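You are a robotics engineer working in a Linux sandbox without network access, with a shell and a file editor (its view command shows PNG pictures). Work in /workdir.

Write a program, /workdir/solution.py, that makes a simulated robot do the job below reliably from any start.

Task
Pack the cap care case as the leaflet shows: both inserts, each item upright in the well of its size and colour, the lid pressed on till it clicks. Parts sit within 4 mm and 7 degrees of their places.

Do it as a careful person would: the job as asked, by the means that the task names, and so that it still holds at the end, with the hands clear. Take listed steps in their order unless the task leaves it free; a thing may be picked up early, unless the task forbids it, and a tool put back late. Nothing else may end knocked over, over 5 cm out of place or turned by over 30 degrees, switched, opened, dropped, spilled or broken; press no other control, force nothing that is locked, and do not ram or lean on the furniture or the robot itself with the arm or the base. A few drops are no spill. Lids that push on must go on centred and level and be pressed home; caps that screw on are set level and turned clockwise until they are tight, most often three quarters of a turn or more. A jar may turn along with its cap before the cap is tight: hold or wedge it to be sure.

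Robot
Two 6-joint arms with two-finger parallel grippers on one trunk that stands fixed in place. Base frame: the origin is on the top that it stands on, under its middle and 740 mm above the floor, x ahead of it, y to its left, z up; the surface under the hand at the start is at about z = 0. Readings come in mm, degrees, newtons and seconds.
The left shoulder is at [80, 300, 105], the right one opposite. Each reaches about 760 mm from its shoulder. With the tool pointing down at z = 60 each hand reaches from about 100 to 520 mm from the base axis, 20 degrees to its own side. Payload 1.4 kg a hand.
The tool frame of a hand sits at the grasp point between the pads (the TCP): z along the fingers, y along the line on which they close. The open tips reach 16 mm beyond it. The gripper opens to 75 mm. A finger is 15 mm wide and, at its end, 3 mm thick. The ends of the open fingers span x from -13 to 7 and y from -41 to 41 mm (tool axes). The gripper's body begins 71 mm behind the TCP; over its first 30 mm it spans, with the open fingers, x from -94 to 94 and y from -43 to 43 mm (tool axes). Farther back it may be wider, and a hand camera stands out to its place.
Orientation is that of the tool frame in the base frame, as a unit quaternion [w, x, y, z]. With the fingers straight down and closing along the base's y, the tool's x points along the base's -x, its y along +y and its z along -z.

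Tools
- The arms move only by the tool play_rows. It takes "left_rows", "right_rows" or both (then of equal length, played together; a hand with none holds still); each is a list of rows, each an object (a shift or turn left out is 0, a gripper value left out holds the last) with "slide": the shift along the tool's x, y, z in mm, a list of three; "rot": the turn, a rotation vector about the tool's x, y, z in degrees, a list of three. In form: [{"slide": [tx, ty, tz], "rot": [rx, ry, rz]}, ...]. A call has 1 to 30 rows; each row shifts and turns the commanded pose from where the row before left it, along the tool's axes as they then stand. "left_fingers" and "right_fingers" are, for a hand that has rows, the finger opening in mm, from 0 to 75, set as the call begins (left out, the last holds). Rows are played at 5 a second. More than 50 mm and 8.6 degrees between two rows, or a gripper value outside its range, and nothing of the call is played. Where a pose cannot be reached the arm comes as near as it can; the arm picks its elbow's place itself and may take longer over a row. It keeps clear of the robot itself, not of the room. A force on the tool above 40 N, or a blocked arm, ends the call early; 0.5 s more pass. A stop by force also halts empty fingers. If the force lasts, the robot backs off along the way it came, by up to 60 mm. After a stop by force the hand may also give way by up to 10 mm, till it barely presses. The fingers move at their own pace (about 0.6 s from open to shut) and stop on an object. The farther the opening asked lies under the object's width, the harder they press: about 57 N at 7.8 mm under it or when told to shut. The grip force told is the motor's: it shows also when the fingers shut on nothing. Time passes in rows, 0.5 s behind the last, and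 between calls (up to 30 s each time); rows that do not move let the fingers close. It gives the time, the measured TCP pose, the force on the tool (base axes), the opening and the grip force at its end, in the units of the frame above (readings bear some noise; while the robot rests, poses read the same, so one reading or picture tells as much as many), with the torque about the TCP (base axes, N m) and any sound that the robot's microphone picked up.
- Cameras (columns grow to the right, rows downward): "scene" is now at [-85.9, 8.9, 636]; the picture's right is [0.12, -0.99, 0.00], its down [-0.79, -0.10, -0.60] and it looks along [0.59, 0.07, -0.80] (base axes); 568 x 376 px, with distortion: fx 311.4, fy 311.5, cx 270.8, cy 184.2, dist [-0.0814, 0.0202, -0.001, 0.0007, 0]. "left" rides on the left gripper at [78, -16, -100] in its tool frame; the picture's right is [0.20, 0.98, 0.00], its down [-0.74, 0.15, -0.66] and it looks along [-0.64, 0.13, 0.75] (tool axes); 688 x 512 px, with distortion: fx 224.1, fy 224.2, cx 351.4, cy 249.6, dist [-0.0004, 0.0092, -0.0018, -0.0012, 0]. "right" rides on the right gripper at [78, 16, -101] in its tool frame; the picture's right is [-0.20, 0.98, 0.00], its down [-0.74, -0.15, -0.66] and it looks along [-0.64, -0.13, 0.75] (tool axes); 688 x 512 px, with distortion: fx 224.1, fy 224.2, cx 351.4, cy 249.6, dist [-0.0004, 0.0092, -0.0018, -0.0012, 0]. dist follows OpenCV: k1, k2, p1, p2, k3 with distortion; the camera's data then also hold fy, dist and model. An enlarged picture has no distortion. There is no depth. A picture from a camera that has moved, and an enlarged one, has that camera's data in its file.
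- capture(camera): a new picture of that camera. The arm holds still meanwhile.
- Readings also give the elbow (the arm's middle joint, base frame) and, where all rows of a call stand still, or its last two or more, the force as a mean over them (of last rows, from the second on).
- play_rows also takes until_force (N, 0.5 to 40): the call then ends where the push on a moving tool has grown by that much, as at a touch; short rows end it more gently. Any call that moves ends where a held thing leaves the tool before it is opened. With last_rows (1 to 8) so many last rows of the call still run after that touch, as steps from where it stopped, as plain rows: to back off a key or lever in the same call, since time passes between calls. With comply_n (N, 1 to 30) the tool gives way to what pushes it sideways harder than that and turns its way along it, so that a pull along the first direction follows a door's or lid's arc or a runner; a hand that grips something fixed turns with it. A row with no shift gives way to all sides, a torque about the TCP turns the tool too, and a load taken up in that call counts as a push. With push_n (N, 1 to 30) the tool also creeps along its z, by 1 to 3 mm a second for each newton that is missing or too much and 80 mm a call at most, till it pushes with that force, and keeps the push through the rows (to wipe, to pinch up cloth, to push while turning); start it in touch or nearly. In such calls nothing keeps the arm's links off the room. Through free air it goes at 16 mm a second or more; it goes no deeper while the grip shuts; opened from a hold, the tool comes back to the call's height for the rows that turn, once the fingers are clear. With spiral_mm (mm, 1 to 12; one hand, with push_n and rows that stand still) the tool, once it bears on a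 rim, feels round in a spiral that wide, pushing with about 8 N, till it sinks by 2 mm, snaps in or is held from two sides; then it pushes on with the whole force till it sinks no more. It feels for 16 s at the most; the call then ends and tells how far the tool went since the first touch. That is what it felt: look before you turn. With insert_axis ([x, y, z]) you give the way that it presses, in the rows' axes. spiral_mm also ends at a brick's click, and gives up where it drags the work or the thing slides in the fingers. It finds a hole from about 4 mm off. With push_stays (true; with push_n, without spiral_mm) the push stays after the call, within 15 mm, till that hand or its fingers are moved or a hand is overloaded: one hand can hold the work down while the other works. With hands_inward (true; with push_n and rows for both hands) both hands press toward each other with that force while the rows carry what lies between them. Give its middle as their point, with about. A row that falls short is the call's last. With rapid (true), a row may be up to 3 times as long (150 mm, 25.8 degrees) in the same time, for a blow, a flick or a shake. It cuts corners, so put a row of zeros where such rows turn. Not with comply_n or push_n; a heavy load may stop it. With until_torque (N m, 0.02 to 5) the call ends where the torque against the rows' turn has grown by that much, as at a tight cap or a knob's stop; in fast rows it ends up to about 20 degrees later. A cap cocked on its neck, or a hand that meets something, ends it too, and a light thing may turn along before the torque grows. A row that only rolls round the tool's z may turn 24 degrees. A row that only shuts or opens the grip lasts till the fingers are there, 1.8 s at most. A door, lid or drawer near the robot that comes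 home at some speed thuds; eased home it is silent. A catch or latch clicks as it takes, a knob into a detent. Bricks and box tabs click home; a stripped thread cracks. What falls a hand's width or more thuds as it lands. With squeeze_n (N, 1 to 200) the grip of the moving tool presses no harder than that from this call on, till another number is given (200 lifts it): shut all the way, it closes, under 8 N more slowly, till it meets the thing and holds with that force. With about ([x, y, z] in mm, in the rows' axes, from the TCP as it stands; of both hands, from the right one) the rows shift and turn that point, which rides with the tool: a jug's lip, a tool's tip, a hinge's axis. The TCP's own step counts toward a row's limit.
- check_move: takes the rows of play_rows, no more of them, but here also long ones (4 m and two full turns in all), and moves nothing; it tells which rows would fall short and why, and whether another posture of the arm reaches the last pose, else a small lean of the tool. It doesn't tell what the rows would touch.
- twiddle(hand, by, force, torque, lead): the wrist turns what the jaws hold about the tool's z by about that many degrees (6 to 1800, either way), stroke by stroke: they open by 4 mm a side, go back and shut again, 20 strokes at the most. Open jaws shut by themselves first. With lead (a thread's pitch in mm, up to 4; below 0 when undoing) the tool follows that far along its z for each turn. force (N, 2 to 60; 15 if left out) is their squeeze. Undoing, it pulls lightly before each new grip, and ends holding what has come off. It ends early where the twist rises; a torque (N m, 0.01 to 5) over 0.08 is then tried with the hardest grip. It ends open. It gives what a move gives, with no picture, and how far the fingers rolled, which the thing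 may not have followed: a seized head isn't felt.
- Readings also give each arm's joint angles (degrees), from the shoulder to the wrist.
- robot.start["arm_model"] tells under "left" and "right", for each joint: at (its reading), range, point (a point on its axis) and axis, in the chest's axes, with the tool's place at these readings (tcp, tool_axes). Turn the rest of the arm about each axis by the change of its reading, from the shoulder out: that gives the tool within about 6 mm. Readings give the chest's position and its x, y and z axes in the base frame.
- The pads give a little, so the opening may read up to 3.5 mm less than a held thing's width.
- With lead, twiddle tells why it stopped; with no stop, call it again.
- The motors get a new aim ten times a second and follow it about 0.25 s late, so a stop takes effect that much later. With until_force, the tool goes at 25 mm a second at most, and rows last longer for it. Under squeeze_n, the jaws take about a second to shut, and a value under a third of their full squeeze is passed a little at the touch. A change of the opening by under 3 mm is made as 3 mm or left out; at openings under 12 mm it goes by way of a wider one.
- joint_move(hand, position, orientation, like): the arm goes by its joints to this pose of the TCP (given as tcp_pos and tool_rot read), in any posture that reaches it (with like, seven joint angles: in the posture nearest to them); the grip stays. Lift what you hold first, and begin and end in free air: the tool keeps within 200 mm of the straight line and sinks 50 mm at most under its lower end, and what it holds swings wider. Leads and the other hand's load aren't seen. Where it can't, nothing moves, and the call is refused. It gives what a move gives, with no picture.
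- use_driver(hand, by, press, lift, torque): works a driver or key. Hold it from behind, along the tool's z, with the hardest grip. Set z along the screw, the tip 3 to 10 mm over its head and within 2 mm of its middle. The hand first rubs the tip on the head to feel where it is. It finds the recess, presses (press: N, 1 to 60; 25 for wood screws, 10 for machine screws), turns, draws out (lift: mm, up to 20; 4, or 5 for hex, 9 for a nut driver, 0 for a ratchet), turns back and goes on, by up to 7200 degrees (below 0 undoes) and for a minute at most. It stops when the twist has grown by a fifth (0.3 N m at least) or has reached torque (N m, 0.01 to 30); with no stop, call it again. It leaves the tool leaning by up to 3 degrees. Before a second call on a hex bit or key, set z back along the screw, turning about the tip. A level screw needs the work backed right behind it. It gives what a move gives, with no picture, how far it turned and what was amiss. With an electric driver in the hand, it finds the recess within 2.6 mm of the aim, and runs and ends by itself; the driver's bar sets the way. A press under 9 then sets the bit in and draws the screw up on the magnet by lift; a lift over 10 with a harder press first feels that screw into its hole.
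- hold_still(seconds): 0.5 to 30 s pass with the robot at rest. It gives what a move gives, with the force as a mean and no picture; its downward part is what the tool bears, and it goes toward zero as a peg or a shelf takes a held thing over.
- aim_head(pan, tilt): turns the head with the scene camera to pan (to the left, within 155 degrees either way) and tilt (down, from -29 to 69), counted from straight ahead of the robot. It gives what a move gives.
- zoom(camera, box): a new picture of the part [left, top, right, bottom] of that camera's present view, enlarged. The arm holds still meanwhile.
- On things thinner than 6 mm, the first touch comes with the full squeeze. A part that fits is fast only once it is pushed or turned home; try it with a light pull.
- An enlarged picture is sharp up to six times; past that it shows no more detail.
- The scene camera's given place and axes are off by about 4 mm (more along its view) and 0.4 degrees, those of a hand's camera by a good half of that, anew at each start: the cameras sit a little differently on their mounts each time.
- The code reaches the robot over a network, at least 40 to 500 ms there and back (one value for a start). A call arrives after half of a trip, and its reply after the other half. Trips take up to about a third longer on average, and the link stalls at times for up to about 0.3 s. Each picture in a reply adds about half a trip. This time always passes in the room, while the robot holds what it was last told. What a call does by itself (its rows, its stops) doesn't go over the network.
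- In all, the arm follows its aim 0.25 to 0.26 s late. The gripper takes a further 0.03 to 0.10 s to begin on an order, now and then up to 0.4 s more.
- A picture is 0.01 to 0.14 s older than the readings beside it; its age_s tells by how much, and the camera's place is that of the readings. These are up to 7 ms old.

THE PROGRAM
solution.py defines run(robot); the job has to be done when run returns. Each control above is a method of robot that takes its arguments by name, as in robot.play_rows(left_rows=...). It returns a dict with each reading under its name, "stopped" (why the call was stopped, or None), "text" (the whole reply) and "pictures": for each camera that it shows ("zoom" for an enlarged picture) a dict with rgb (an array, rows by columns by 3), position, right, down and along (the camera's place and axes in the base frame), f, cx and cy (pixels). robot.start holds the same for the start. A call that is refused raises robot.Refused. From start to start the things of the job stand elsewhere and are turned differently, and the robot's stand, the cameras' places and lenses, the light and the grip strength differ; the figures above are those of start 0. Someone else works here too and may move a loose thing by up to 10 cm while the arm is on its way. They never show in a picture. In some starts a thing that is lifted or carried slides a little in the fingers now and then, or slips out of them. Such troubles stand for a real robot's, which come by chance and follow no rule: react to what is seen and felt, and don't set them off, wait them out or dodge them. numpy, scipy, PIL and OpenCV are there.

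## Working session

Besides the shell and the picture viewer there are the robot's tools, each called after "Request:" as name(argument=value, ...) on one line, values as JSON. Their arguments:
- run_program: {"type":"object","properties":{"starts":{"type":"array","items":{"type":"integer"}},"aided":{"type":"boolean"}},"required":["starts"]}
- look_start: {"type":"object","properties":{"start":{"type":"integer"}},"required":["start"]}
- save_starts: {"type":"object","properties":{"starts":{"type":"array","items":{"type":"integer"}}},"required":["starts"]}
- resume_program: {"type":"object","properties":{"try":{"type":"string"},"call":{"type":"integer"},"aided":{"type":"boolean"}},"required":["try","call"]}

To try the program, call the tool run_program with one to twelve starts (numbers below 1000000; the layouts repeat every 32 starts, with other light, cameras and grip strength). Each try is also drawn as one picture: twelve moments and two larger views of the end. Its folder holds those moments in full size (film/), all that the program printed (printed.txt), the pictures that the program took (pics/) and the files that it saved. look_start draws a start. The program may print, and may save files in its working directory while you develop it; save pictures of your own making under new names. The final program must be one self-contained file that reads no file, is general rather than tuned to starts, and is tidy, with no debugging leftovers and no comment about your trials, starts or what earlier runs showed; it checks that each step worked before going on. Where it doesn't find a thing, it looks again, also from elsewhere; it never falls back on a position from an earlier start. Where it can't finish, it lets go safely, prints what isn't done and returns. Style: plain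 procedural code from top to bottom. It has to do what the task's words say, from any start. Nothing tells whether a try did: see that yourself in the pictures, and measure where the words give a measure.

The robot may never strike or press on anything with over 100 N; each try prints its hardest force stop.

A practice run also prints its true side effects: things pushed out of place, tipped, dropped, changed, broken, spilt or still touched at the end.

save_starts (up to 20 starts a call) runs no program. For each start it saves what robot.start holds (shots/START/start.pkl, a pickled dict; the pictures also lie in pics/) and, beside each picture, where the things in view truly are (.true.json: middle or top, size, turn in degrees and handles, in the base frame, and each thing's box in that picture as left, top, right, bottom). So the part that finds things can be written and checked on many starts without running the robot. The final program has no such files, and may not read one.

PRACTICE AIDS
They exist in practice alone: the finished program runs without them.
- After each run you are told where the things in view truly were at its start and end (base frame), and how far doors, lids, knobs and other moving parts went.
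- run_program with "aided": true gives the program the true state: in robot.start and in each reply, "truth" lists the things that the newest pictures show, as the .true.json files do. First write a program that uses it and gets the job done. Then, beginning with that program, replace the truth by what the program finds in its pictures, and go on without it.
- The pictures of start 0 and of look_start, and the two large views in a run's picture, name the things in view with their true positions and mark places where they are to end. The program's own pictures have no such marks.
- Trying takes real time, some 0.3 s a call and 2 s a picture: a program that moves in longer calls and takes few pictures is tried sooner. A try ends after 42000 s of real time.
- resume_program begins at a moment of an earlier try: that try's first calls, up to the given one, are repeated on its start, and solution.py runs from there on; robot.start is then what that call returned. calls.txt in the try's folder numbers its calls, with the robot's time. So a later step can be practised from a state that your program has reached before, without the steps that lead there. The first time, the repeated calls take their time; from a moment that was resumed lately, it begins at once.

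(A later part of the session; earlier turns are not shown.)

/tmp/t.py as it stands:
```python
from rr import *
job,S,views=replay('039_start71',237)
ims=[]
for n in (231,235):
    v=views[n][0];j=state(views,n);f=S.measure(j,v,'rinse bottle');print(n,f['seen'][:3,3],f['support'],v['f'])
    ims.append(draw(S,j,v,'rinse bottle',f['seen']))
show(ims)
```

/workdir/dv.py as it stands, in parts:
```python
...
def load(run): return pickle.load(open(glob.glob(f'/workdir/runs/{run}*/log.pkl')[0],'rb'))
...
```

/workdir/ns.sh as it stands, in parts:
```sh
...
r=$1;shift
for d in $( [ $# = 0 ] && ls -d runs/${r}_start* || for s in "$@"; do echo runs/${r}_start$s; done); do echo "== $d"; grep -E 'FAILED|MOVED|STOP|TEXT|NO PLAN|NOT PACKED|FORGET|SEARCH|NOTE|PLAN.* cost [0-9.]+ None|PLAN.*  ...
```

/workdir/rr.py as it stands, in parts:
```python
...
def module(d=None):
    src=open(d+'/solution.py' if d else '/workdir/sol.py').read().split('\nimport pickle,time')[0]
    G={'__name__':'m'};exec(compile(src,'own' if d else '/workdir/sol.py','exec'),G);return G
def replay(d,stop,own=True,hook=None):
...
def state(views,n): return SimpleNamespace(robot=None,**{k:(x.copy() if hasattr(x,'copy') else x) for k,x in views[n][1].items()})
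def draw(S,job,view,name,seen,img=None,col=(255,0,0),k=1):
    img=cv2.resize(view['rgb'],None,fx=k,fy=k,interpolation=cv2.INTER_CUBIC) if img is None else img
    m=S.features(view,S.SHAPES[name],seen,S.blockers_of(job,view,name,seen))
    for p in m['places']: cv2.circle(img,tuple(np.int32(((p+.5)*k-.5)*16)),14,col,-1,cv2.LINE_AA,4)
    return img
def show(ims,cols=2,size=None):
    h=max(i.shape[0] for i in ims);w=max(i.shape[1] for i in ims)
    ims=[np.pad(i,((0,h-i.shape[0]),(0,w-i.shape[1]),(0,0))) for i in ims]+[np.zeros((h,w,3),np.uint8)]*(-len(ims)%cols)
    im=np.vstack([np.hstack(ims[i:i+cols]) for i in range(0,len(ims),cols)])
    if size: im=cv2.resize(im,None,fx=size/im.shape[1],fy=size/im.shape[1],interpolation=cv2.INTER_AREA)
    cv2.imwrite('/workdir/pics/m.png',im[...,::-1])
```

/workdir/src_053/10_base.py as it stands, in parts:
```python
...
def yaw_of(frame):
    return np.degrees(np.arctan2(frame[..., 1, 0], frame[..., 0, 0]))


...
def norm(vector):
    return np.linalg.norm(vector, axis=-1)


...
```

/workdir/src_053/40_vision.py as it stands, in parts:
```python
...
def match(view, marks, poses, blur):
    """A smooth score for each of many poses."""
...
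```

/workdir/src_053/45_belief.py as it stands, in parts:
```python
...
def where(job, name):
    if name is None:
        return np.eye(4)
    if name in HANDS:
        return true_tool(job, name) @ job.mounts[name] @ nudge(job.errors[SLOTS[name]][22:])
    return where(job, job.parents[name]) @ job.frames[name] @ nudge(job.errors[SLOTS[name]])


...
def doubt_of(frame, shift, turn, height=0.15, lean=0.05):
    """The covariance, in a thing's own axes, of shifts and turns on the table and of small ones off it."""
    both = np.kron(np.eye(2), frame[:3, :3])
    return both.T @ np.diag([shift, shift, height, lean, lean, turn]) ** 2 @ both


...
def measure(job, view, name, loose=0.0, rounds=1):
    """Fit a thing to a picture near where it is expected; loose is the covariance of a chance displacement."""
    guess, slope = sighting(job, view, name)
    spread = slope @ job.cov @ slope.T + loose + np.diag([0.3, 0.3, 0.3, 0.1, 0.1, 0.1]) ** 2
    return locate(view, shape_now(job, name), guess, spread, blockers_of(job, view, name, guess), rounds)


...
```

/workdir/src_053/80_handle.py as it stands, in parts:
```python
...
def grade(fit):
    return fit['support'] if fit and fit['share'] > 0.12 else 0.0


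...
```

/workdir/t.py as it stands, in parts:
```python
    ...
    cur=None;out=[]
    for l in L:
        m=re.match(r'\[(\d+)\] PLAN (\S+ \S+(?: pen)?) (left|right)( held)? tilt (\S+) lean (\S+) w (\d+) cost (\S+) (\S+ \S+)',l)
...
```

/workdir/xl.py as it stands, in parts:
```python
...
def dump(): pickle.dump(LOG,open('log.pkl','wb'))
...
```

```bash
cd /workdir && grep -m3 PLAN runs/054_start151/notes.txt | cut -c1-200; grep -m3 'glide to' runs/054_start151/notes.txt; cat e19.py spy.py | head -150
```

```text
[53] PLAN green insert right  tilt 24 lean 0 w 12 cost 0.5 care case [-74.5   0.    6. ] 1s ([539.0, -451.0, 21.0], 91.0, 0) [ 538.2 -451.5    0.1]
[159] NO PLAN green insert ([201.0, 13.0, 44.0], -171.0, 2) [201.   12.8  22.9]
[159] NO PLAN green insert ([201.0, 13.0, 44.0], -171.0, 2) [201.   12.8  22.9]
[74]   glide to 31 [-1.   3.  42.2  0.8  0.1  0.1] -> [ 1.4 -2.3 31.5 -0.1 -0.1  0.1] [0.7, 0.1, -0.9]
[78]   glide to 31 [ 0.6 -1.3 32.1  0.   0.1  0.1] -> [ 0.7 -1.5 29.6 -0.1 -0.2 -0. ] [0.6, 1.0, -0.1]
[82]   glide to 31 [ 7.8 -2.5 29.7 -0.1 -0.1  0.2] -> [-0.5 -0.1 31.1 -0.3 -0.1 -0.1] [-0.7, -0.6, -0.2]

_run,_survey=run,survey
def run(robot):
    global new_job,survey
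    job,res=begin(robot)
    new_job=lambda r: job
    def survey(job):
        if res: return True
        r=_survey(job);print('missing',[n for n in NEEDED if n not in job.frames]);snap(job);return r
    try: _run(robot)
    finally: print(job.robot.n);finish(job)


import pickle,time,traceback,os,glob
np.set_printoptions(precision=1,suppress=True,linewidth=170)
class Spy:
    """dev only: logs every call"""
    def __init__(s,robot,n=0): s.r=robot;s.n=n;s.start=robot.start;s.Refused=robot.Refused;s.log=[('start',{},robot.start)];s.truth={t['name']:t for t in robot.start.get('truth',[])};s.job=None
    def __getattr__(s,k):
        def f(**kw):
            s.n+=1
            r=getattr(s.r,k)(**kw);s.log.append((k,kw,{a:b for a,b in r.items() if a!='pictures' or KEEP}))
            for t in r.get('truth',[]):
                o=s.truth.get(t['name']);j=s.job
                if o and j and norm(np.subtract(o['centre'],t['centre']))>2.5 and t['name']!=getattr(j,'now',None):
                    note(j,'MOVED',t['name'],o['centre'],o['yaw'],'->',t['centre'],t['yaw'],'tilt',t['tilt'])
                s.truth[t['name']]=t
            if s.job and r.get('stopped'): note(s.job,'STOP',r['stopped'][:110])
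            if s.job:
                for l in r.get('text','').split('\n'):
                    if any(w in l for w in ('sound','would','short','click','thud','left the','heard')) and l!=r.get('stopped'): note(s.job,'TEXT',l[:160])
            return r
        return f
KEEP=False
_new_job=new_job
def tpose(t): return standing(t['centre'][0],t['centre'][1],t['yaw'],t['foot_top_z'][0])
def jobstate(job): return {k:v for k,v in vars(job).items() if k!='robot'}
def snap(job):
    st=jobstate(job);st['reply']={k:v for k,v in st['reply'].items() if k!='pictures'}
    pickle.dump((st,job.robot.truth),open(f'snap{job.robot.n}.pkl','wb'));note(job,'snap')
def begin(robot):
    """fresh job, or the one saved at the call that this run resumes from"""
    if robot.start.get('time_s',1)==0:
        job=_new_job(Spy(robot));job.robot.job=job
        return job,False
    d,n=open('/workdir/resume.txt').read().split()
    st,T=pickle.load(open(f'/workdir/runs/{d}/snap{n}.pkl','rb'))
    spy=Spy(robot,int(n));spy.truth.update(T)
    job=SimpleNamespace(robot=spy,**{**jobstate(_new_job(spy)),**st}) if 'pictures' in robot.start and len(robot.start['pictures'])==3 else SimpleNamespace(robot=spy,**{'park':PARK,'mishaps':[],'alarms':[],'clicked':False,'last_seen':{},**st})
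    spy.job=job
    return job,True
def finish(job):
    pickle.dump(job.robot.log,open('log.pkl','wb'));pickle.dump((jobstate(job),job.robot.truth),open('job.pkl','wb'))
def note(job,*a):
    with open('notes.txt','a') as f: print(f'[{job.robot.n}]',*a,file=f)
def tru(job,n):
    t=job.robot.truth.get(n);return t and (t['centre'],t['yaw'],t['tilt'])
def tiltof(G): return float(np.degrees(np.arctan2(-G[2,0],-G[2,2])))
_check,_plan,_take,_put,_glide,_pack,_forget,_travel,_centre_on,_measure=check,plan,take,put,glide,pack,forget,travel,centre_on,measure
FITS=[]
def measure(job,view,name,*a,**k):
    f=_measure(job,view,name,*a,**k);FITS.append(f);return f
def check(job,view,name,*a,**k):
    FITS.clear();b=where(job,name);c=camera_of(job,view)[0];st={k:(v.copy() if hasattr(v,'copy') else v) for k,v in jobstate(job).items()}
    r=_check(job,view,name,*a,**k)
    note(job,'  check' if r else '  CHECK FAILED',view['camera'],name,' '.join(f"{grade(f):.2f}/{f['share']:.1f}" if f else '-' for f in FITS),step_of(inverse(b)@where(job,name)),f"cam {norm(carry(camera_of(job,view)[0]@inverse(c),[b[:3,3]])[0]-b[:3,3]):.1f}")
    if not r or max(map(grade,FITS))<.6:
        st.pop('lenses');st.pop('reply')
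        pickle.dump((st,{k:v for k,v in view.items() if k not in('tones','smooth')},name,a,job.robot.truth.get(name)),open(f'weak{job.robot.n}_{name[:4]}.pkl','wb'))
    return r
def plan(job,name,*a,**k):
    t=time.process_time();leg=_plan(job,name,*a,**k)
    if leg: note(job,'PLAN',name,leg.hand,'held' if leg.start is None else '',f'tilt {tiltof(leg.grip):.0f} lean {np.degrees(np.arcsin(leg.grip[2,1])):.0f} w {leg.width:.0f} cost {leg.cost:.1f}',leg.parent,leg.target[:3,3],f'{time.process_time()-t:.0f}s',tru(job,name),where(job,name)[:3,3])
    else: note(job,'NO PLAN',name,tru(job,name),where(job,name)[:3,3])
    return leg
def take(job,leg):
    job.leg=None;r=_take(job,leg);note(job,'take' if r else 'TAKE FAILED',job.openings[leg.hand],tru(job,leg.name),step_of(inverse(leg.grip)@grip_on(job,leg)) if leg.name in job.frames else '');return r
def put(job,leg):
    job.leg=leg;r=_put(job,leg);job.leg=None;note(job,'put' if r else 'PUT FAILED',tru(job,leg.name),where(job,leg.name)[:3,3] if leg.name in job.frames else '');return r
def glide(job,hand,tools,*a,**k):
    leg=getattr(job,'leg',None);m=lambda:step_of(inverse(where(job,leg.parent)@leg.target)@where(job,leg.name))
    on=leg and job.parents.get(leg.name)==hand and (leg.parent is None or leg.parent in job.frames)
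    if on: b=m();want=step_of(inverse(where(job,leg.parent)@leg.target)@np.reshape(tools,(-1,4,4))[-1]@inverse(grip_on(job,leg)))[2]
    r=_glide(job,hand,tools,*a,**k)
    if on: note(job,f'  glide to {want:.0f}',b,'->',m(),job.reply[hand+'_ft_force'])
    else: note(job,'  glide err',step_of(inverse(np.reshape(tools,(-1,4,4))[-1])@true_tool(job,hand)))
    return r
def travel(job,hand,goal,*a,**k):
    r=_travel(job,hand,goal,*a,**k)
    if not r: note(job,'TRAVEL FAILED',hand,goal,job.joints[hand])
    return r
_doubt_at=doubt_at
def doubt_at(job,*a):
    r=_doubt_at(job,*a);note(job,f"  doubt {r:.1f}");return r
def forget(job,name): note(job,'FORGET',name,tru(job,name));_forget(job,name)
def pack(job,name):
    job.now=name;r=_pack(job,name);job.now=None;note(job,'PACKED' if r else 'NOT PACKED',name,tru(job,name));snap(job);return r
_search=search
def search(job,name):
    t=time.process_time();r=_search(job,name);f=where(job,name) if r else None
    note(job,'SEARCH',name,f'{time.process_time()-t:.0f}s',tru(job,name),r and (carry(f,[SHAPES[name]['middle']])[0],round(float(lean_of(f)))));return r

_home=home_already
def home_already(job,name,last):
    FITS.clear();r=_home(job,name,last)
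    if FITS: note(job,'NOTE home_already',name,r,[f and (round(f['quality'],2),round(f['share'],2)) for f in FITS])
    return r
_patrol=patrol
def patrol(job,view,names):
    if names is ITEMS:
        note(job,'inspect',[(n[:5],)+((round(float(f['quality']),2),round(f['share'],1)) if f else ()) for n in names for f in [_measure(job,view,n)]])
    _patrol(job,view,names)
_let_go=let_go
def let_go(job): note(job,'NOTE let_go',[n for n in job.frames if job.parents[n] in HANDS]);_let_go(job)
_case_shifted=case_shifted
def case_shifted(job):
    FITS.clear();r=_case_shifted(job);note(job,'NOTE case_shifted',r,[round(float(grade(f)),2) for f in FITS],where(job,'care case')[:2,3],tru(job,'care case'));return r
```

```bash
cd /workdir && sed -i "s/for l in L:/for l in (re.sub(' +',' ',x) for x in L):/" t.py && python3 t.py; cp t.py st_blocks.py
```

```text
042_start103 361 suede eraser tilt 8 w 18 [17, 24] FAIL
042_start115 300 felt brush tilt 16 w 22 [20, 20] 
054_start151 53 green insert tilt 24 w 12 [8, 9, 8, 9] FAIL
054_start151 167 green insert tilt -0 w 32 [23] 
054_start170 51 green insert tilt 50 w 32 [25, 25, 22, 26] FAIL
[(('insert', 0), 73), (('insert', 1), 1), (('insert', 4), 2), (('item', 0), 513), (('item', 1), 6), (('item', 2), 2), (('lid', 0), 32), (('lid', 1), 1)]
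```

```bash
cd /workdir && cat src/55_clear.py src/60_move.py
```

```text
# ---------------------------------------------------------------- keeping clear

PARK = np.array([0.0, -35, 80, 20, 90, 0])
ASIDE = np.array([0.0, 15, 40, 80, 90, 0])
CRUISE = np.array([0.0, -10, 80, 78, 90, 0])
WIDE_BERTH = 22.0


def other_hand(hand):
    return 'left' if hand == 'right' else 'right'


def parked(job, hand):
    return norm(tool_of(hand, job.joints[hand])[:3, 3] - tool_of(hand, job.park)[:3, 3]) < 45


def bounded(planes):
    """A solid with the middle and the half sizes of a box round it."""
    centre = np.linalg.lstsq(planes[:, :3], planes[:, 3], rcond=None)[0]
    reach = planes[:, 3] - planes[:, :3] @ centre
    return planes, centre, np.minimum(0.5 * reach @ np.abs(planes[:, :3]), 1.75 * reach.max())


def obstacles(job, hand, without=(), now=False):
    """All that a hand has to keep clear of, with the other arm parked or as it stands now."""
    other = other_hand(hand)
    frames = links(other, job.joints[other] if now else job.park)
    solids = [moved_planes(frames[link], box) for link, box in LINK_BOXES]
    solids += STAND + FEET + [MAST] + job.walls + solids_of(job, set(job.frames) - set(without))
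    return [bounded(planes) for planes in solids]


def gaps_of(points, radii, solids, enough=40.0):
    """For each set of balls: the narrowest gap between them and the solids, up to what is enough."""
    flat, sizes = points.reshape(-1, 3), np.broadcast_to(radii, points.shape[:-1]).ravel()
    gaps = np.full(len(flat), enough)
    if len(flat):
        low, high = flat.min(0) - sizes.max() - enough, flat.max(0) + sizes.max() + enough
        for planes, centre, half in solids:
            if (centre + half > low).all() and (centre - half < high).all():
                near = np.flatnonzero(flat[:, 2] - sizes < centre[2] + half[2] + enough)
                for axis in (1, 0):
                    near = near[np.abs(flat[near, axis] - centre[axis]) - sizes[near] < half[axis] + enough]
                gaps[near] = np.minimum(gaps[near], (planes[:, :3] @ flat[near].T - planes[:, 3:]).max(0) - sizes[near])
    return gaps.reshape(points.shape[:-1]).min(-1)


def body_gap(job, hand, joints, balls):
    """The gap between the zones round the arms' feet and a hand, or round the upper arms and all that rides with it."""
    frames, other, gaps = links(hand, joints), other_hand(hand), []
    bare = balls[:len(hand_balls(hand, 0))]
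    rods = [(pose(arm_base(arm)), (0, -73, -78), (0, 73, -78), 47, bare) for arm in HANDS]
    rods += [(upper, (0, 0, 0), (0, 0, UPPER_ARM), 46, balls) for upper in (frames[1], links(other, job.park)[1])]
    for frame, low, high, radius, riders in rods:
        local = carry(inverse(frame) @ frames[-1], riders[:, :3])
        gaps.append((norm(local - np.clip(local, low, high)) - 0.6 * riders[:, 3]).min(-1) - radius)
    return np.min(gaps, 0)


def clearance(job, hand, joints, balls, solids):
    """The narrowest gap round an arm, and round the balls that ride with its tool, for many sets of joint angles."""
    frames = true_links(job, hand, joints)
    groups = [(frames[-1], balls)] + list(zip(frames, LINK_BALLS))
    points = np.concatenate([carry(frame, group[:, :3]) for frame, group in groups], -2)
    radii = np.concatenate([group[:, 3] for _, group in groups])
    over_table = (points[..., 2] - radii).min(-1)
    return np.min([gaps_of(points, radii, solids), over_table, body_gap(job, hand, joints, balls)], 0)


def body_balls(name):
    """A thing's outside as balls in its own axes."""
    shape = SHAPES[name]
    if name in ITEMS:
        ring = contour(shape['a'], shape['b'], 8)[0]
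        points = np.vstack([ring + z * UP for z in np.linspace(0, shape['height'], 7)] + [np.zeros((1, 3))])
        return np.c_[points, np.zeros(len(points))]
    a, b, top = (72, 92, INSERT_TOP) if name in BAYS else (154, 99, LID_TOP)
    points = [contour(a, b, 9)[0] + z * UP for z in np.linspace(0, top, 2 + int(top / 30))]
    points.append([(x, y, z) for x in (-a, a) for y in (-b, b) for z in (0, top)])
    face = list(itertools.product(np.arange(12 - a, a, 12), np.arange(12 - b, b, 12), [0 if name in BAYS else top - 2]))
    points.append(face if name in BAYS else face[::5])
    points = np.vstack(points)
    return np.c_[points, np.zeros(len(points))]


def loaded_balls(hand, opening, name, grip):
    """The hand and a thing that it holds with the tool posed so in the thing's axes; a leaning grip may creep."""
    body, lean = body_balls(name), np.degrees(np.arcsin(grip[2, 1]))
    creep = nudge(np.r_[0, 0, 0, lean * unit(np.cross(UP, grip[:3, 1]))])
    straight = pose(grip[:3, 3]) @ creep @ pose(rot=grip[:3, :3])
    bodies = [np.c_[carry(inverse(way), body[:, :3]), body[:, 3]] for way in (grip, straight)[:1 + (abs(lean) > 4)]]
    return np.vstack([hand_balls(hand, opening), *bodies])


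def workable(hand, joints):
    """Degrees to spare in the joints; none where the wrist would come back over the arm's base."""
    wrist = carry(inverse(links(hand, joints)[0]) @ links(hand, joints)[4], np.zeros((1, 3)))[..., 0, 0]
    return np.minimum(slack(joints), wrist - 50)


def route(job, hand, start, goal, balls, solids):
    """Joint angles to pass on a free way from start to goal, the goal included; None if none is found."""
    random = np.random.default_rng([len(job.packed), len(job.mishaps)])
    ends = np.array([start, goal])
    marks = np.array([[0, 0, 0], [84, 0, -107], [-95, 0, -70], [0, 60, 0]])
    end_gaps, end_places = clearance(job, hand, ends, balls, solids), tool_of(hand, ends)[:, :3, 3]
    end_elbows = elbow_at(job, hand, ends)

    def passable(joints, berth):
        away = norm(tool_of(hand, joints)[:, None, :3, 3] - end_places)
        wanted = np.minimum(berth, (np.minimum(end_gaps, 0.8 * end_gaps) - 0.5 + berth / 120 * away).min(1))
        bent = workable(hand, joints) > min(2, workable(hand, ends).min() - 1)
        bent &= elbow_at(job, hand, joints) > np.minimum(WELL_BENT, (end_elbows - 1 + away / 10).min(1))
        return bent & (clearance(job, hand, joints, balls, solids) >= wanted)

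    for berth, count in ((WIDE_BERTH, 30), (WIDE_BERTH / 2, 120), (WIDE_BERTH / 4, 300)):
        nodes = [ends]
        for end in ends:
            tool = tool_of(hand, end)
            nodes.append(joints_of(hand, pose(np.outer((20, 40, 70, 100), UP)) @ tool))
            nodes.append(joints_of(hand, tool @ pose(np.outer((-25, -50, -90), UP))))
            high = np.r_[end[0], CRUISE[1:5], end[5]]
            nodes.append(np.linspace(end, high, 5)[1:])
            toward = end + (high - end) * random.uniform(0, 1, (count, 1)) ** 2
            scatter = random.normal(size=(count, 6)) * [14, 14, 16, 22, 14, 25]
            nodes.append(toward + scatter * random.uniform(0.1, 1.2, (count, 1)))
        between = np.linspace(start, goal, count)
        upward = CRUISE + random.normal(size=(count, 6)) * 14 - between
        between[:, 1:5] += upward[:, 1:5] * random.uniform(0.3, 1.2, (count, 1))
        nodes = np.vstack(nodes + [between])
        nodes = nodes[(np.arange(len(nodes)) < 2) | passable(nodes, berth)]
        places = carry(tool_of(hand, nodes), marks)
        lengths = np.maximum(norm(places[:, None] - places).max(-1), 2.5 * np.abs(nodes[:, None] - nodes).max(-1))
        costs, tried = lengths + 40, set()
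        while len(tried) < 5 * count:
            before = dijkstra(costs, indices=0, return_predecessors=True)[1]
            if before[1] < 0:
                break
            way = [1]
            while way[0]:
                way.insert(0, before[way[0]])
            for i, j in zip(way, way[1:]):
                if (i, j) not in tried:
                    tried.add((i, j))
                    line = np.linspace(nodes[i], nodes[j], int(lengths[i, j] / max(berth / 2, 7)) + 3)[1:-1]
                    if not (passable(line[::4], berth).all() and passable(line, berth).all()):
                        costs[i, j] = costs[j, i] = 0
                        costs[:, [i, j]] += 20 * (costs[:, [i, j]] > 0)
                        break
            else:
                return nodes[way[1:]]
    return None


# ---------------------------------------------------------------- moving


def take_reply(job, reply):
    job.reply = reply
    job.clicked |= any(sound in str(reply.get('heard')) for sound in ('snap', 'click'))
    for hand in HANDS:
        note_joints(job, hand, tool_read(reply, hand))
        job.openings[hand] = reply[hand + '_opening']


def play(job, hand, aims, **options):
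    """Command the tool through these poses; false if the robot stopped on the way or fell short.

    job.aims keeps the commanded axes, in which rows count, and the place that the tool has truly got to.
    An arm that is nearly straight goes only a few rows at a time.
    """
    if 'fingers' in options:
        options[hand + '_fingers'] = float(np.clip(options.pop('fingers'), 0, 75))
    while aims:
        rows, last = [], job.aims[hand]
        for aim in aims[:30 if elbow_at(job, hand, job.joints[hand]) > BENT + 3 else 5]:
            step = step_of(inverse(last) @ aim).round(1)
            rows.append(dict(slide=step[:3].tolist(), rot=step[3:].tolist()))
            last = last @ nudge(step)
        try:
            take_reply(job, job.robot.play_rows(**{hand + '_rows': rows}, **options))
        except job.robot.Refused:
            return False
        miss = step_of(inverse(last) @ tool_read(job.reply, hand))
        job.aims[hand] = last @ nudge(np.r_[miss[:3], miss[3:] * (0.2 if norm(miss[3:]) < 3 else 1)])
        if job.reply['stopped'] or norm(miss[:3]) > 25 or norm(miss[3:]) > 10:
            return False
        aims = aims[len(rows):]
    return True


def glide(job, hand, tools, pace, **options):
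    """Take the tool in straight lines through these true poses, or as near as it reaches, by so many mm a row."""
    aims, read = [job.aims[hand]], tool_of(hand, job.joints[hand])
    for goal in tool_of(hand, reaching(job, hand, np.reshape(tools, (-1, 4, 4)))):
        step = step_of(inverse(read) @ goal)
        count = int(max(norm(step[:3]) / pace, norm(step[3:]) / 4)) + 1
        aims += list(aims[-1] @ nudge(np.outer(np.arange(1, count + 1) / count, step)))
        read = goal
    return play(job, hand, aims[1:], **options)


def follow(job, hand, waypoints, **options):
    """Go by the joints through these joint angles, slowing down at each."""
    aims, last = [], joints_of(hand, job.aims[hand])
    for joints in waypoints:
        count = len(joint_line(hand, last, joints)) + 2
        shares = np.cumsum(np.r_[0.35, 0.7, np.ones(max(count - 3, 0)), 0.7, 0.25])
        aims += list(tool_of(hand, last + np.outer(shares / shares[-1], joints - last)))
        last = joints
    return play(job, hand, aims, **options)


def bend_back(job, hand):
    """Bring an elbow that has passed through straight back to its proper side.

    The arm is raised, nearly stretched, with its wrist bent farther than it could be with the elbow on the wrong side.
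    """
    joints = np.array([job.joints[hand][0], 10, WELL_BENT, 87, 90, job.joints[hand][5]])
    tool, like = tool_of(hand, joints), np.insert(joints, 2, 0).tolist()
    place, turn = tool[:3, 3].tolist(), np.roll(Rotation.from_matrix(tool[:3, :3]).as_quat(), 1).tolist()
    try:
        take_reply(job, job.robot.joint_move(hand=hand, position=place, orientation=turn, like=like))
    except job.robot.Refused:
        return False
    job.aims[hand] = pose(job.reply[hand + '_tcp_pos'], tool[:3, :3])
    return job.reply[hand + '_joint angles'][3] > STRAIGHT


def held_balls(job, hand, opening):
    for name in job.frames:
        if job.parents[name] == hand:
            return loaded_balls(hand, opening, name, inverse(where(job, name)) @ true_tool(job, hand)), [name]
    return hand_balls(hand, opening), []


def travel(job, hand, goal, berth=0.0, **options):
    """Take an arm along a free way to these joint angles, with the other one parked.

    With a berth, it stops short of them where the gap round it falls under that.
    """
    if goal is not job.park and not park(job, other_hand(hand)):
        return False
    if job.reply[hand + '_joint angles'][3] < STRAIGHT and not bend_back(job, hand):
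        return False
    balls, held = held_balls(job, hand, max(job.openings[hand], options.get('fingers', 0)))
    solids = obstacles(job, hand, held, now=True)
    way = route(job, hand, job.joints[hand], goal, balls, solids)
    if way is not None and berth:
        line = np.concatenate([np.linspace(a, b, 41)[1:] for a, b in zip([job.joints[hand], *way], way)])
        away = norm(tool_of(hand, line)[:, :3, 3] - tool_of(hand, goal)[:3, 3])
        last = np.argmax(np.append((clearance(job, hand, line, balls, solids) < berth)[1:] & (away[1:] < 90), True))
        way = [*way[:last // 40], line[last]]
    return way is not None and follow(job, hand, way, **options)


def park(job, *hands):
    return all([parked(job, hand) or travel(job, hand, job.park) for hand in hands])
```

```bash
cd /workdir && cat rr.py ed.py e24.py
```

```text
"""replay a logged dev run offline up to a call: job,G,views = replay(rundir, n)"""
import pickle,glob,os,json,re,sys,time,cv2,numpy as np
from types import SimpleNamespace
np.set_printoptions(precision=1,suppress=True,linewidth=170)
class End(Exception): pass
def picfile(f):
    j=json.load(open(f[:-4]+'.json'));j['rgb']=cv2.imread(f)[...,::-1].copy();return j
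class Player:
    class Refused(Exception): pass
    def __init__(s,d,n0,stop):
        s.log=pickle.load(open(d+'/log.pkl','rb'));s.start=s.log[0][2];s.n=n0;s.stop=stop;s.truth={}
        files=sorted([f for f in glob.glob(d+'/pics/*.png') if not os.path.basename(f).startswith('000')],key=lambda f:int(os.path.basename(f).split('_')[0]))
        s.files=dict(zip([i for i,l in enumerate(s.log) if l[0] in('zoom','capture')],files))
        for l in s.log[:n0+1]: s.truth.update({t['name']:t for t in l[2].get('truth',[])})
    def __getattr__(s,k):
        def f(**kw):
            if s.n>=s.stop or s.n+1>=len(s.log): raise End()
            if s.log[s.n+1][0]!=k: print('DIVERGED at',s.n+1,k,s.log[s.n+1][0]);raise End()
            s.n+=1;r=dict(s.log[s.n][2]);s.truth.update({t['name']:t for t in r.get('truth',[])})
            if k in('zoom','capture'): r['pictures']={'zoom' if k=='zoom' else kw['camera']:picfile(s.files[s.n])}
            return r
        return f
def module(d=None):
    src=open(d+'/solution.py' if d else '/workdir/sol.py').read().split('\nimport pickle,time')[0]
    G={'__name__':'m'};exec(compile(src,'own' if d else '/workdir/sol.py','exec'),G);return G
def replay(d,stop,own=True,hook=None):
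    d=d if '/' in d else '/workdir/runs/'+d
    G=module(d if own else None)
    snaps=[n for n in (int(re.findall(r'snap(\d+)',f)[0]) for f in glob.glob(d+'/snap*.pkl')) if n<stop]
    n0=max(snaps,default=0);p=Player(d,n0,stop)
    job=G['new_job'](p)
    if n0:
        vars(job).update(pickle.load(open(f'{d}/snap{n0}.pkl','rb'))[0]);G['survey']=lambda job:True
    views={};vo=G['view_of']
    def view_of(job,*a):
        v=vo(job,*a);views[p.n]=(v,{k:(x.copy() if hasattr(x,'copy') else x) for k,x in vars(job).items() if k!='robot'},dict(p.truth));return v
    G['view_of']=view_of;G['new_job']=lambda r:job
    if hook: hook(G,job)
    try: G['run'](p)
    except End: pass
    return job,SimpleNamespace(**G),views
def state(views,n): return SimpleNamespace(robot=None,**{k:(x.copy() if hasattr(x,'copy') else x) for k,x in views[n][1].items()})
def draw(S,job,view,name,seen,img=None,col=(255,0,0),k=1):
    img=cv2.resize(view['rgb'],None,fx=k,fy=k,interpolation=cv2.INTER_CUBIC) if img is None else img
    m=S.features(view,S.SHAPES[name],seen,S.blockers_of(job,view,name,seen))
    for p in m['places']: cv2.circle(img,tuple(np.int32(((p+.5)*k-.5)*16)),14,col,-1,cv2.LINE_AA,4)
    return img
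def show(ims,cols=2,size=None):
    h=max(i.shape[0] for i in ims);w=max(i.shape[1] for i in ims)
    ims=[np.pad(i,((0,h-i.shape[0]),(0,w-i.shape[1]),(0,0))) for i in ims]+[np.zeros((h,w,3),np.uint8)]*(-len(ims)%cols)
    im=np.vstack([np.hstack(ims[i:i+cols]) for i in range(0,len(ims),cols)])
    if size: im=cv2.resize(im,None,fx=size/im.shape[1],fy=size/im.shape[1],interpolation=cv2.INTER_AREA)
    cv2.imwrite('/workdir/pics/m.png',im[...,::-1])
def sub(f,a,b):
    f='/workdir/src/'+f;s=open(f).read();assert s.count(a)==1,(f,s.count(a),a);open(f,'w').write(s.replace(a,b))
def redef(f,name,new):
    """replace a top-level def"""
    import re
    f='/workdir/src/'+f;s=open(f).read();i=s.index('\ndef '+name+'(')+1
    m=re.search(r'\n\n\n(?=\S)|\n*\Z',s[i:]);open(f,'w').write(s[:i]+new.strip('\n')+s[i+m.start():])

_pack24=pack
def pack(job,name):
    r=_pack24(job,name);finish(job);raise SystemExit
```

```bash
cd /workdir && sed -E 's/\.0([],) ])/\1/g; s/ +/ /g; s/None//g' runs/054_start151/notes.txt | awk -F'[][]' '$2>=53 && $2<=100' | grep -i 'care case' | cut -c1-120; cat > t.py <<'E'
from rr import *
job,S,views=replay('054_start151',160)
for n,(v,st,T) in views.items():
    j=state(views,n);c=S.where(j,'care case');t=T['care case']
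    print(n,v['camera'],(c[:2,3]-t['centre'][:2]).round(1),round(S.yaw_of(c)-t['yaw'],1),end=' | ')
pickle.dump(views,open('/tmp/v151.pkl','wb'))
E
OMP_NUM_THREADS=1 python3 t.py
```

```text
[53] PLAN green insert right tilt 24 lean 0 w 12 cost 0.5 care case [-74.5 0. 6. ] 1s ([539, -451, 21], 91, 0) [ 538.2 -
[67] check right care case 0.98/0.2 [-0. -0. 0. 0. 0. 0.] cam 5.5
[69] check scene care case 0.58/0.6 0.59/0.6 [ 0.2 -0.2 0. -0. 0. 0.1] cam 0.0
[71] check right care case 0.96/0.2 [ 0. 0. -0. 0. -0. 0.] cam 1.6
[73] check scene care case 0.50/0.5 0.51/0.5 [-0. 0.1 0. 0. -0. -0. ] cam 0.0
[75] check right care case 0.95/0.2 [ 0. 0. -0. 0. -0. 0.] cam 0.8
[77] check scene care case 0.57/0.4 0.58/0.4 [ 0. 0. -0. 0. -0. -0.] cam 0.0
[79] check right care case 0.94/0.2 [ 0. 0. -0. 0. -0. -0.] cam 0.8
[81] check scene care case 0.55/0.4 0.79/0.3 [ 6.6 -0.8 0. 0. -0. -0. ] cam 0.0
[83] check right care case 0.93/0.2 [-0.2 0. 0. 0. 0. 0.1] cam 3.3
[85] check scene care case 0.59/0.4 0.77/0.4 [ 0.1 0.1 0. 0. 0. -0. ] cam 0.0
[91] check right care case 0.89/0.3 [-0.1 0. 0. 0. 0. 0. ] cam 3.6
[93] check scene care case 0.62/0.5 0.79/0.4 [ 0.1 -0. 0. 0. 0. 0. ] cam 0.0
[95] check right care case 0.94/0.2 [-0. -0. 0. 0. 0. 0.] cam 2.0
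[97] check scene care case 0.71/0.4 [ 0. 0. 0. 0. 0. -0.] cam 0.0
[99] check right care case 0.91/0.2 [-0. 0. 0. 0. 0. 0.] cam 2.0
56 scene [-0.8  0.2] -0.1 | 57 right [-0.8  0.2] -0.1 | 59 right [-0.8  0.2] -0.1 | 61 right [-0.8  0.2] -0.0 | 65 right [-0.8  0.2] -0.1 | 67 right [-0.8  0.2] -0.1 | 69 scene [-0.8  0.2] -0.0 | 71 right [-0.7  0.1] 0.0 | 73 scene [-0.7  0.1] 0.0 | 75 right [-0.7  0.2] -0.0 | 77 scene [-0.7  0.2] -0.0 | 79 right [-0.8  0.2] -0.0 | 81 scene [-0.8  0.2] -0.0 | 83 right [5.9 0.3] -0.0 | 85 scene [5.7 0.3] 0.0 | 91 right [5.7 0.4] -0.0 | 93 scene [5.7 0.4] 0.0 | 95 right [5.7 0.3] 0.0 | 97 scene [5.7 0.3] 0.0 | 99 right [5.7 0.3] 0.0 | 101 scene [5.7 0.3] 0.0 | 103 right [ 9.3 -2.9] -0.1 | 105 scene [ 4.7 -0.3] 0.5 | 107 right [-0.2 -0.2] 0.1 | 109 scene [-0.1 -0.2] 0.1 | 116 right [5.7 0.3] -0.0 | 118 scene [5.6 0.3] 0.0 | 120 right [5.7 0.2] 0.0 | 122 scene [5.6 0.2] 0.0 | 124 right [8.8 0.5] 0.1 | 126 scene [8.5 0.4] 0.2 | 128 right [8.7 0.5] 0.2 | 130 scene [8.6 0.4] 0.2 | 132 right [8.5 0.5] 0.2 | 134 scene [8.5 0.5] 0.2 | 140 right [8.5 0.5] 0.2 | 142 scene [8.4 0.5] 0.2 | 144 right [8.5 1.4] 0.2 | 146 scene [8.4 1.4] 0.3 | 148 right [8.5 1.3] 0.3 | 150 scene [8.4 1.3] 0.3 | 152 right [8.4 1.3] 0.3 | 154 scene [8.4 1.3] 0.3 | 
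```

```bash
cd /workdir && sed -n '/^def measure/,$p' src/45_belief.py
```

```text
def measure(job, view, name, loose=0.0, rounds=1):
    """Fit a thing to a picture near where it is expected; loose is the covariance of a chance displacement."""
    guess, slope = sighting(job, view, name)
    spread = slope @ job.cov @ slope.T + loose + np.diag([0.3, 0.3, 0.3, 0.1, 0.1, 0.1]) ** 2
    return locate(view, shape_now(job, name), guess, spread, blockers_of(job, view, name, guess), rounds)


def learn(job, view, name, fit, loose, culprit):
    """Take a fit into the filter. Where it contradicts the filter, the culprit is taken to have been displaced."""
    turn = np.degrees(0.15 / SHAPES[name]['extent'])
    floor = np.linalg.inv(np.eye(6) + fit['information'] @ np.diag([0.12, 0.12, 0.12, turn, turn, turn]) ** 2)
    information, evidence = floor @ fit['information'], floor @ fit['evidence']
    guess, slope = sighting(job, view, name)
    gap = step_of(inverse(guess) @ fit['seen'])
    surprise = gap @ np.linalg.solve(np.eye(6) + information @ slope @ job.cov @ slope.T, information @ gap)
    if surprise > 22:
        loosen(job, culprit, loose)
    before = job.errors.copy()
    for _ in range(2):
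        guess, slope = sighting(job, view, name)
        gain = job.cov @ slope.T @ np.linalg.inv(np.eye(6) + information @ slope @ job.cov @ slope.T)
        miss = step_of(inverse(guess) @ fit['start']) + slope @ (job.errors - before)
        job.errors = before + gain @ (evidence + information @ miss)
    job.cov -= gain @ information @ slope @ job.cov
    job.cov = (job.cov + job.cov.T) / 2


def table_grid(step, centre=None, radius=None):
    """Points on the table within the robot's reach, or round a centre."""
    low, high = ((-50, -900), (740, 900)) if centre is None else (centre[:2] - radius, centre[:2] + radius)
    x, y = np.meshgrid(np.arange(low[0], high[0], step), np.arange(low[1], high[1], step), indexing='ij')
    return np.stack([x, y, 0 * x], -1)


def solids_of(job, names):
    return [moved_planes(where(job, name), planes) for name in names for planes in SHAPES[name]['solids']]


def shown(job, view, points):
    """Where points of the base frame appear in a view, and whether they lie within it."""
    local = carry(inverse(camera_of(job, view)[0]), points)
    places = pixels(view, local)
    return places, (probe(view['free'], places) > 0.99) & (local[..., 2] > 20)


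def bare_points(job, view, points):
    """Which of these points of the table a view shows with nothing known in the way, and where."""
    places, inside = shown(job, view, points)
    solids = view['arms'] + job.walls + solids_of(job, job.frames)
    if 'care case' in job.frames:
        solids.append(moved_planes(where(job, 'care case'), box_planes((-153, -98, 0), (153, 98, 18))))
    inside[inside] = ~hidden(points[inside] + UP, camera_of(job, view)[0][:3, 3], solids, -4)
    return places, inside


def wood_gains(job, view):
    """The factors, pixel by pixel, that bring the table's wood to its standard colour; the last ones if none shows."""
    points = table_grid(11).reshape(-1, 3)
    points = points[(points[:, 0] > 0) & (np.abs(points[:, 1]) < 830)]
    places, bare = bare_points(job, view, points)
    tones = np.log(probe(view['rgb'], places[bare]) + 5.0)
    warmth = tones[:, 0] - tones[:, 2]
    wood = (warmth > 0.25) & (warmth < 1.2) & (np.abs(tones[:, 0] - tones[:, 1] - 0.38 * warmth) < 0.15)
    if wood.sum() < 40:
        return job.gains.get(view['camera'], 1.0)
    wood &= np.abs(warmth - np.percentile(warmth[wood], 70)) < 0.15
    usual = np.median(tones[wood], 0)
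    job.gains[view['camera']] = np.array(COLOURS['wood']) / (np.exp(usual) - 5)
    rows, columns = view['rgb'].shape[:2]
    cells = np.stack(np.meshgrid(np.linspace(0, columns, 16), np.linspace(0, rows, 12)), -1)
    reach = 55 * view['f'] / norm(points[bare][wood] - view['pose'][:3, 3])
    weights = np.exp(-0.5 * (norm(cells[:, :, None] - places[bare][wood]) / reach) ** 2)
    shade = weights @ np.clip((tones[wood] - usual).mean(1), -0.7, 0.4) / (weights.sum(-1) + 1)
    return job.gains[view['camera']] * cv2.resize(np.exp(-0.8 * shade), (columns, rows))[..., None]


def view_of(job, camera, picture):
    """A picture made ready for matching."""
    view = {key: picture[key] for key in ('f', 'fy', 'cx', 'cy', 'dist', 'rgb') if key in picture}
    view.update(camera=camera, pose=picture_pose(picture), tones={})
    if camera in HANDS:
        note_joints(job, camera, view['pose'] @ inverse(job.mounts[camera]))
    view['free'] = np.pad(np.ones(np.subtract(picture['rgb'].shape[:2], 6), np.float32), 3)
    view['arms'] = arm_solids(job, 'left', camera != 'left') + arm_solids(job, 'right', camera != 'right') + STAND
    view['image'] = (picture['rgb'] * wood_gains(job, view)).astype(np.float32)
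    view['smooth'] = cv2.GaussianBlur(view['image'], (0, 0), 0.7)
    return view


def look_all(job, camera):
    return view_of(job, camera, job.robot.capture(camera=camera)['pictures'][camera])


def enlarge(job, camera, place, power):
    """A view of the camera's picture round a place in it, enlarged so many times."""
    size = np.array(job.lenses[camera]['rgb'].shape[1::-1], float)
    half = size / 2 / np.clip(power, 1.02, 6)
    middle = np.clip(place, half, size - half)
    reply = job.robot.zoom(camera=camera, box=[*(middle - half).tolist(), *(middle + half).tolist()])
    return view_of(job, camera, reply['pictures']['zoom'])


def look(job, camera, point, radius):
    """A view that shows so many mm round a point; the head turns to it."""
    lens = job.lenses[camera]
    if camera in HANDS:
        frame = where(job, camera)
    else:
        toward = point - HEAD
        pan = np.degrees(np.arctan2(toward[1], toward[0]))
        tilt = min(68.0, np.degrees(np.arctan2(-toward[2], norm(toward[:2]))) + 2)
        job.robot.aim_head(pan=float(pan), tilt=float(tilt))
        frame = pose(HEAD, spin(2, pan) @ spin(1, tilt)) @ HEAD_CAMERA
    local = carry(inverse(frame), [point])[0]
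    return enlarge(job, camera, pixels(lens, local), len(lens['rgb']) / 2 * local[2] / (lens['f'] * radius))
```

```bash
cd /workdir && cat > t.py <<'E'
from rr import *
views=pickle.load(open('/tmp/v151.pkl','rb'));S=SimpleNamespace(**module())
j=state(views,81);v=views[81][0]
a=S.measure(j,v,'care case',rounds=4);b=S.measure(j,v,'care case',S.doubt_of(S.where(j,'care case'),3,1.5),10)
print(S.grade(a),S.grade(b),v['rgb'].shape)
v2=dict(v,rgb=np.uint8(255*(v['rgb']/255)**.6))
show([draw(S,j,v2,'care case',a['seen'],k=2),draw(S,j,v2,'care case',b['seen'],k=2,col=(0,255,0))],cols=1)
E
OMP_NUM_THREADS=1 python3 t.py
```

```text
0.5416900810397155 0.7935841515728935 (377, 568, 3)
```

View /workdir/pics/m.png

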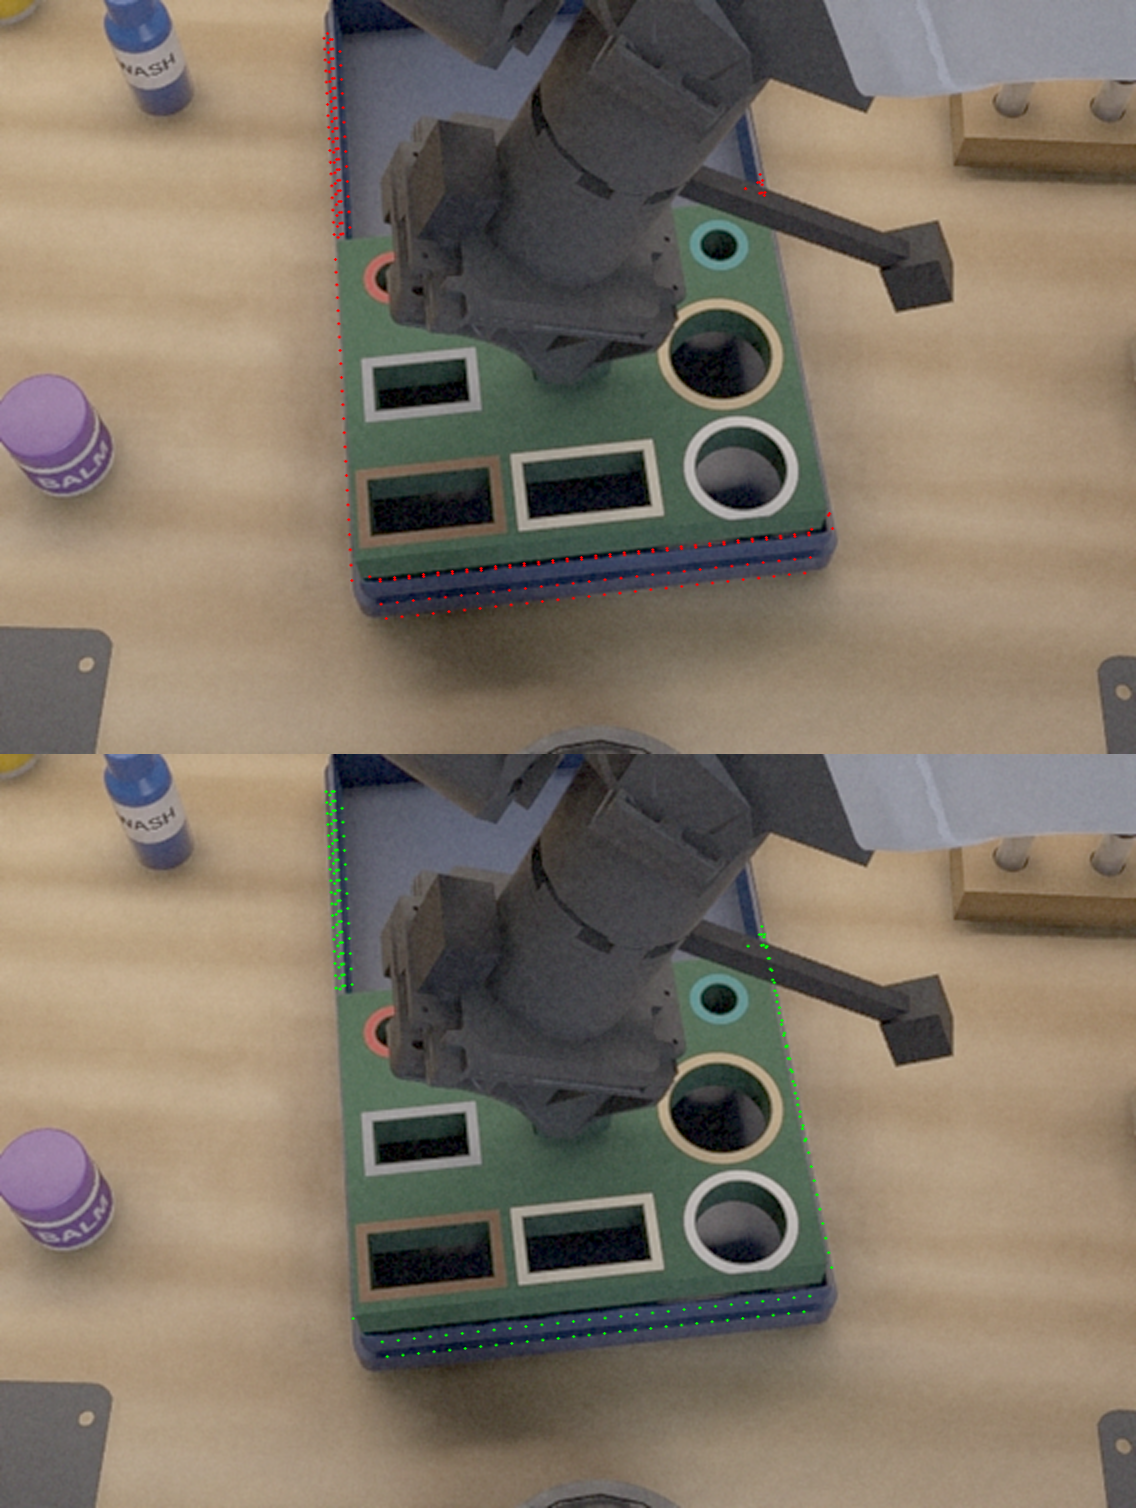

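```bash
cd /workdir && cat > t.py <<'E'
import glob,re
import numpy as np
n=0;first=[]
for d in sorted(glob.glob('runs/04[1-9]_start*')+glob.glob('runs/05*_start*')):
    try: L=open(d+'/notes.txt').read().splitlines()
    except: continue
    k=0;moved=any('MOVED care' in l for l in L)
    for l in (re.sub(' +',' ',x) for x in L):
        m=re.match(r'\[(\d+)\] (check|CHECK FAILED) (\S+) care case (.*?) \[(.*?)\]',l)
        if m:
            n+=1;s=np.array(m[5].split(),float)
            if m[2]=='check' and not moved: first.append((m[3]=='scene',float(m[4].split('/')[0]) if m[4][0]!='-' else 0))
            if np.linalg.norm(s[:3])>2 and k<2: k+=1;print(d[5:],m[1],m[3],m[4],s[:2],s[5],'MOVED'*moved)
f=np.array(first);print(n,[np.percentile(f[f[:,0]==k,1],[0,1,5,25,50]) for k in (0,1)])
E
python3 t.py
```

```text
041_start105 159 scene 0.37/0.5 0.79/0.5 [-2.3  8.9] 3.4 MOVED
041_start111 494 left 0.69/0.2 0.74/0.2 [2.1 3.2] -0.0 
041_start111 496 left 0.68/0.1 0.70/0.1 [ 5.2 -3.8] -0.1 
041_start115 89 scene 0.60/0.6 0.74/0.5 [-7.7 -0. ] 0.0 
046_start136 124 right 0.92/0.1 [2.2 3.8] -0.9 
046_start136 126 scene 0.29/0.4 0.70/0.4 [-2.5 -4.8] 1.2 
046_start137 113 right 0.00/0.1 0.52/0.1 [-5.5 10.5] -1.2 
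046_start137 115 scene 0.56/0.3 0.46/0.3 [-5.6 11.1] 1.5 
047_start136 108 right 0.00/0.1 0.95/0.1 [2.  1.7] -1.6 
047_start136 110 scene 0.52/0.5 0.69/0.4 [-0.7 -3.7] 0.8 
047_start139 159 right 0.88/0.1 [-0.5  2. ] -1.3 
047_start139 161 scene 0.56/0.6 0.62/0.6 [ 0.2 -2.9] 0.8 
047_start145 74 scene 0.49/0.8 0.72/0.7 [4.2 1.3] 0.0 
054_start151 81 scene 0.55/0.4 0.79/0.3 [ 6.6 -0.8] -0.0 
054_start151 101 scene 0.49/0.5 0.70/0.3 [ 3.2 -3.8] -0.1 
1320 [array([0.   , 0.   , 0.67 , 0.825, 0.87 ]), array([0.29  , 0.4988, 0.56  , 0.66  , 0.7   ])]
```

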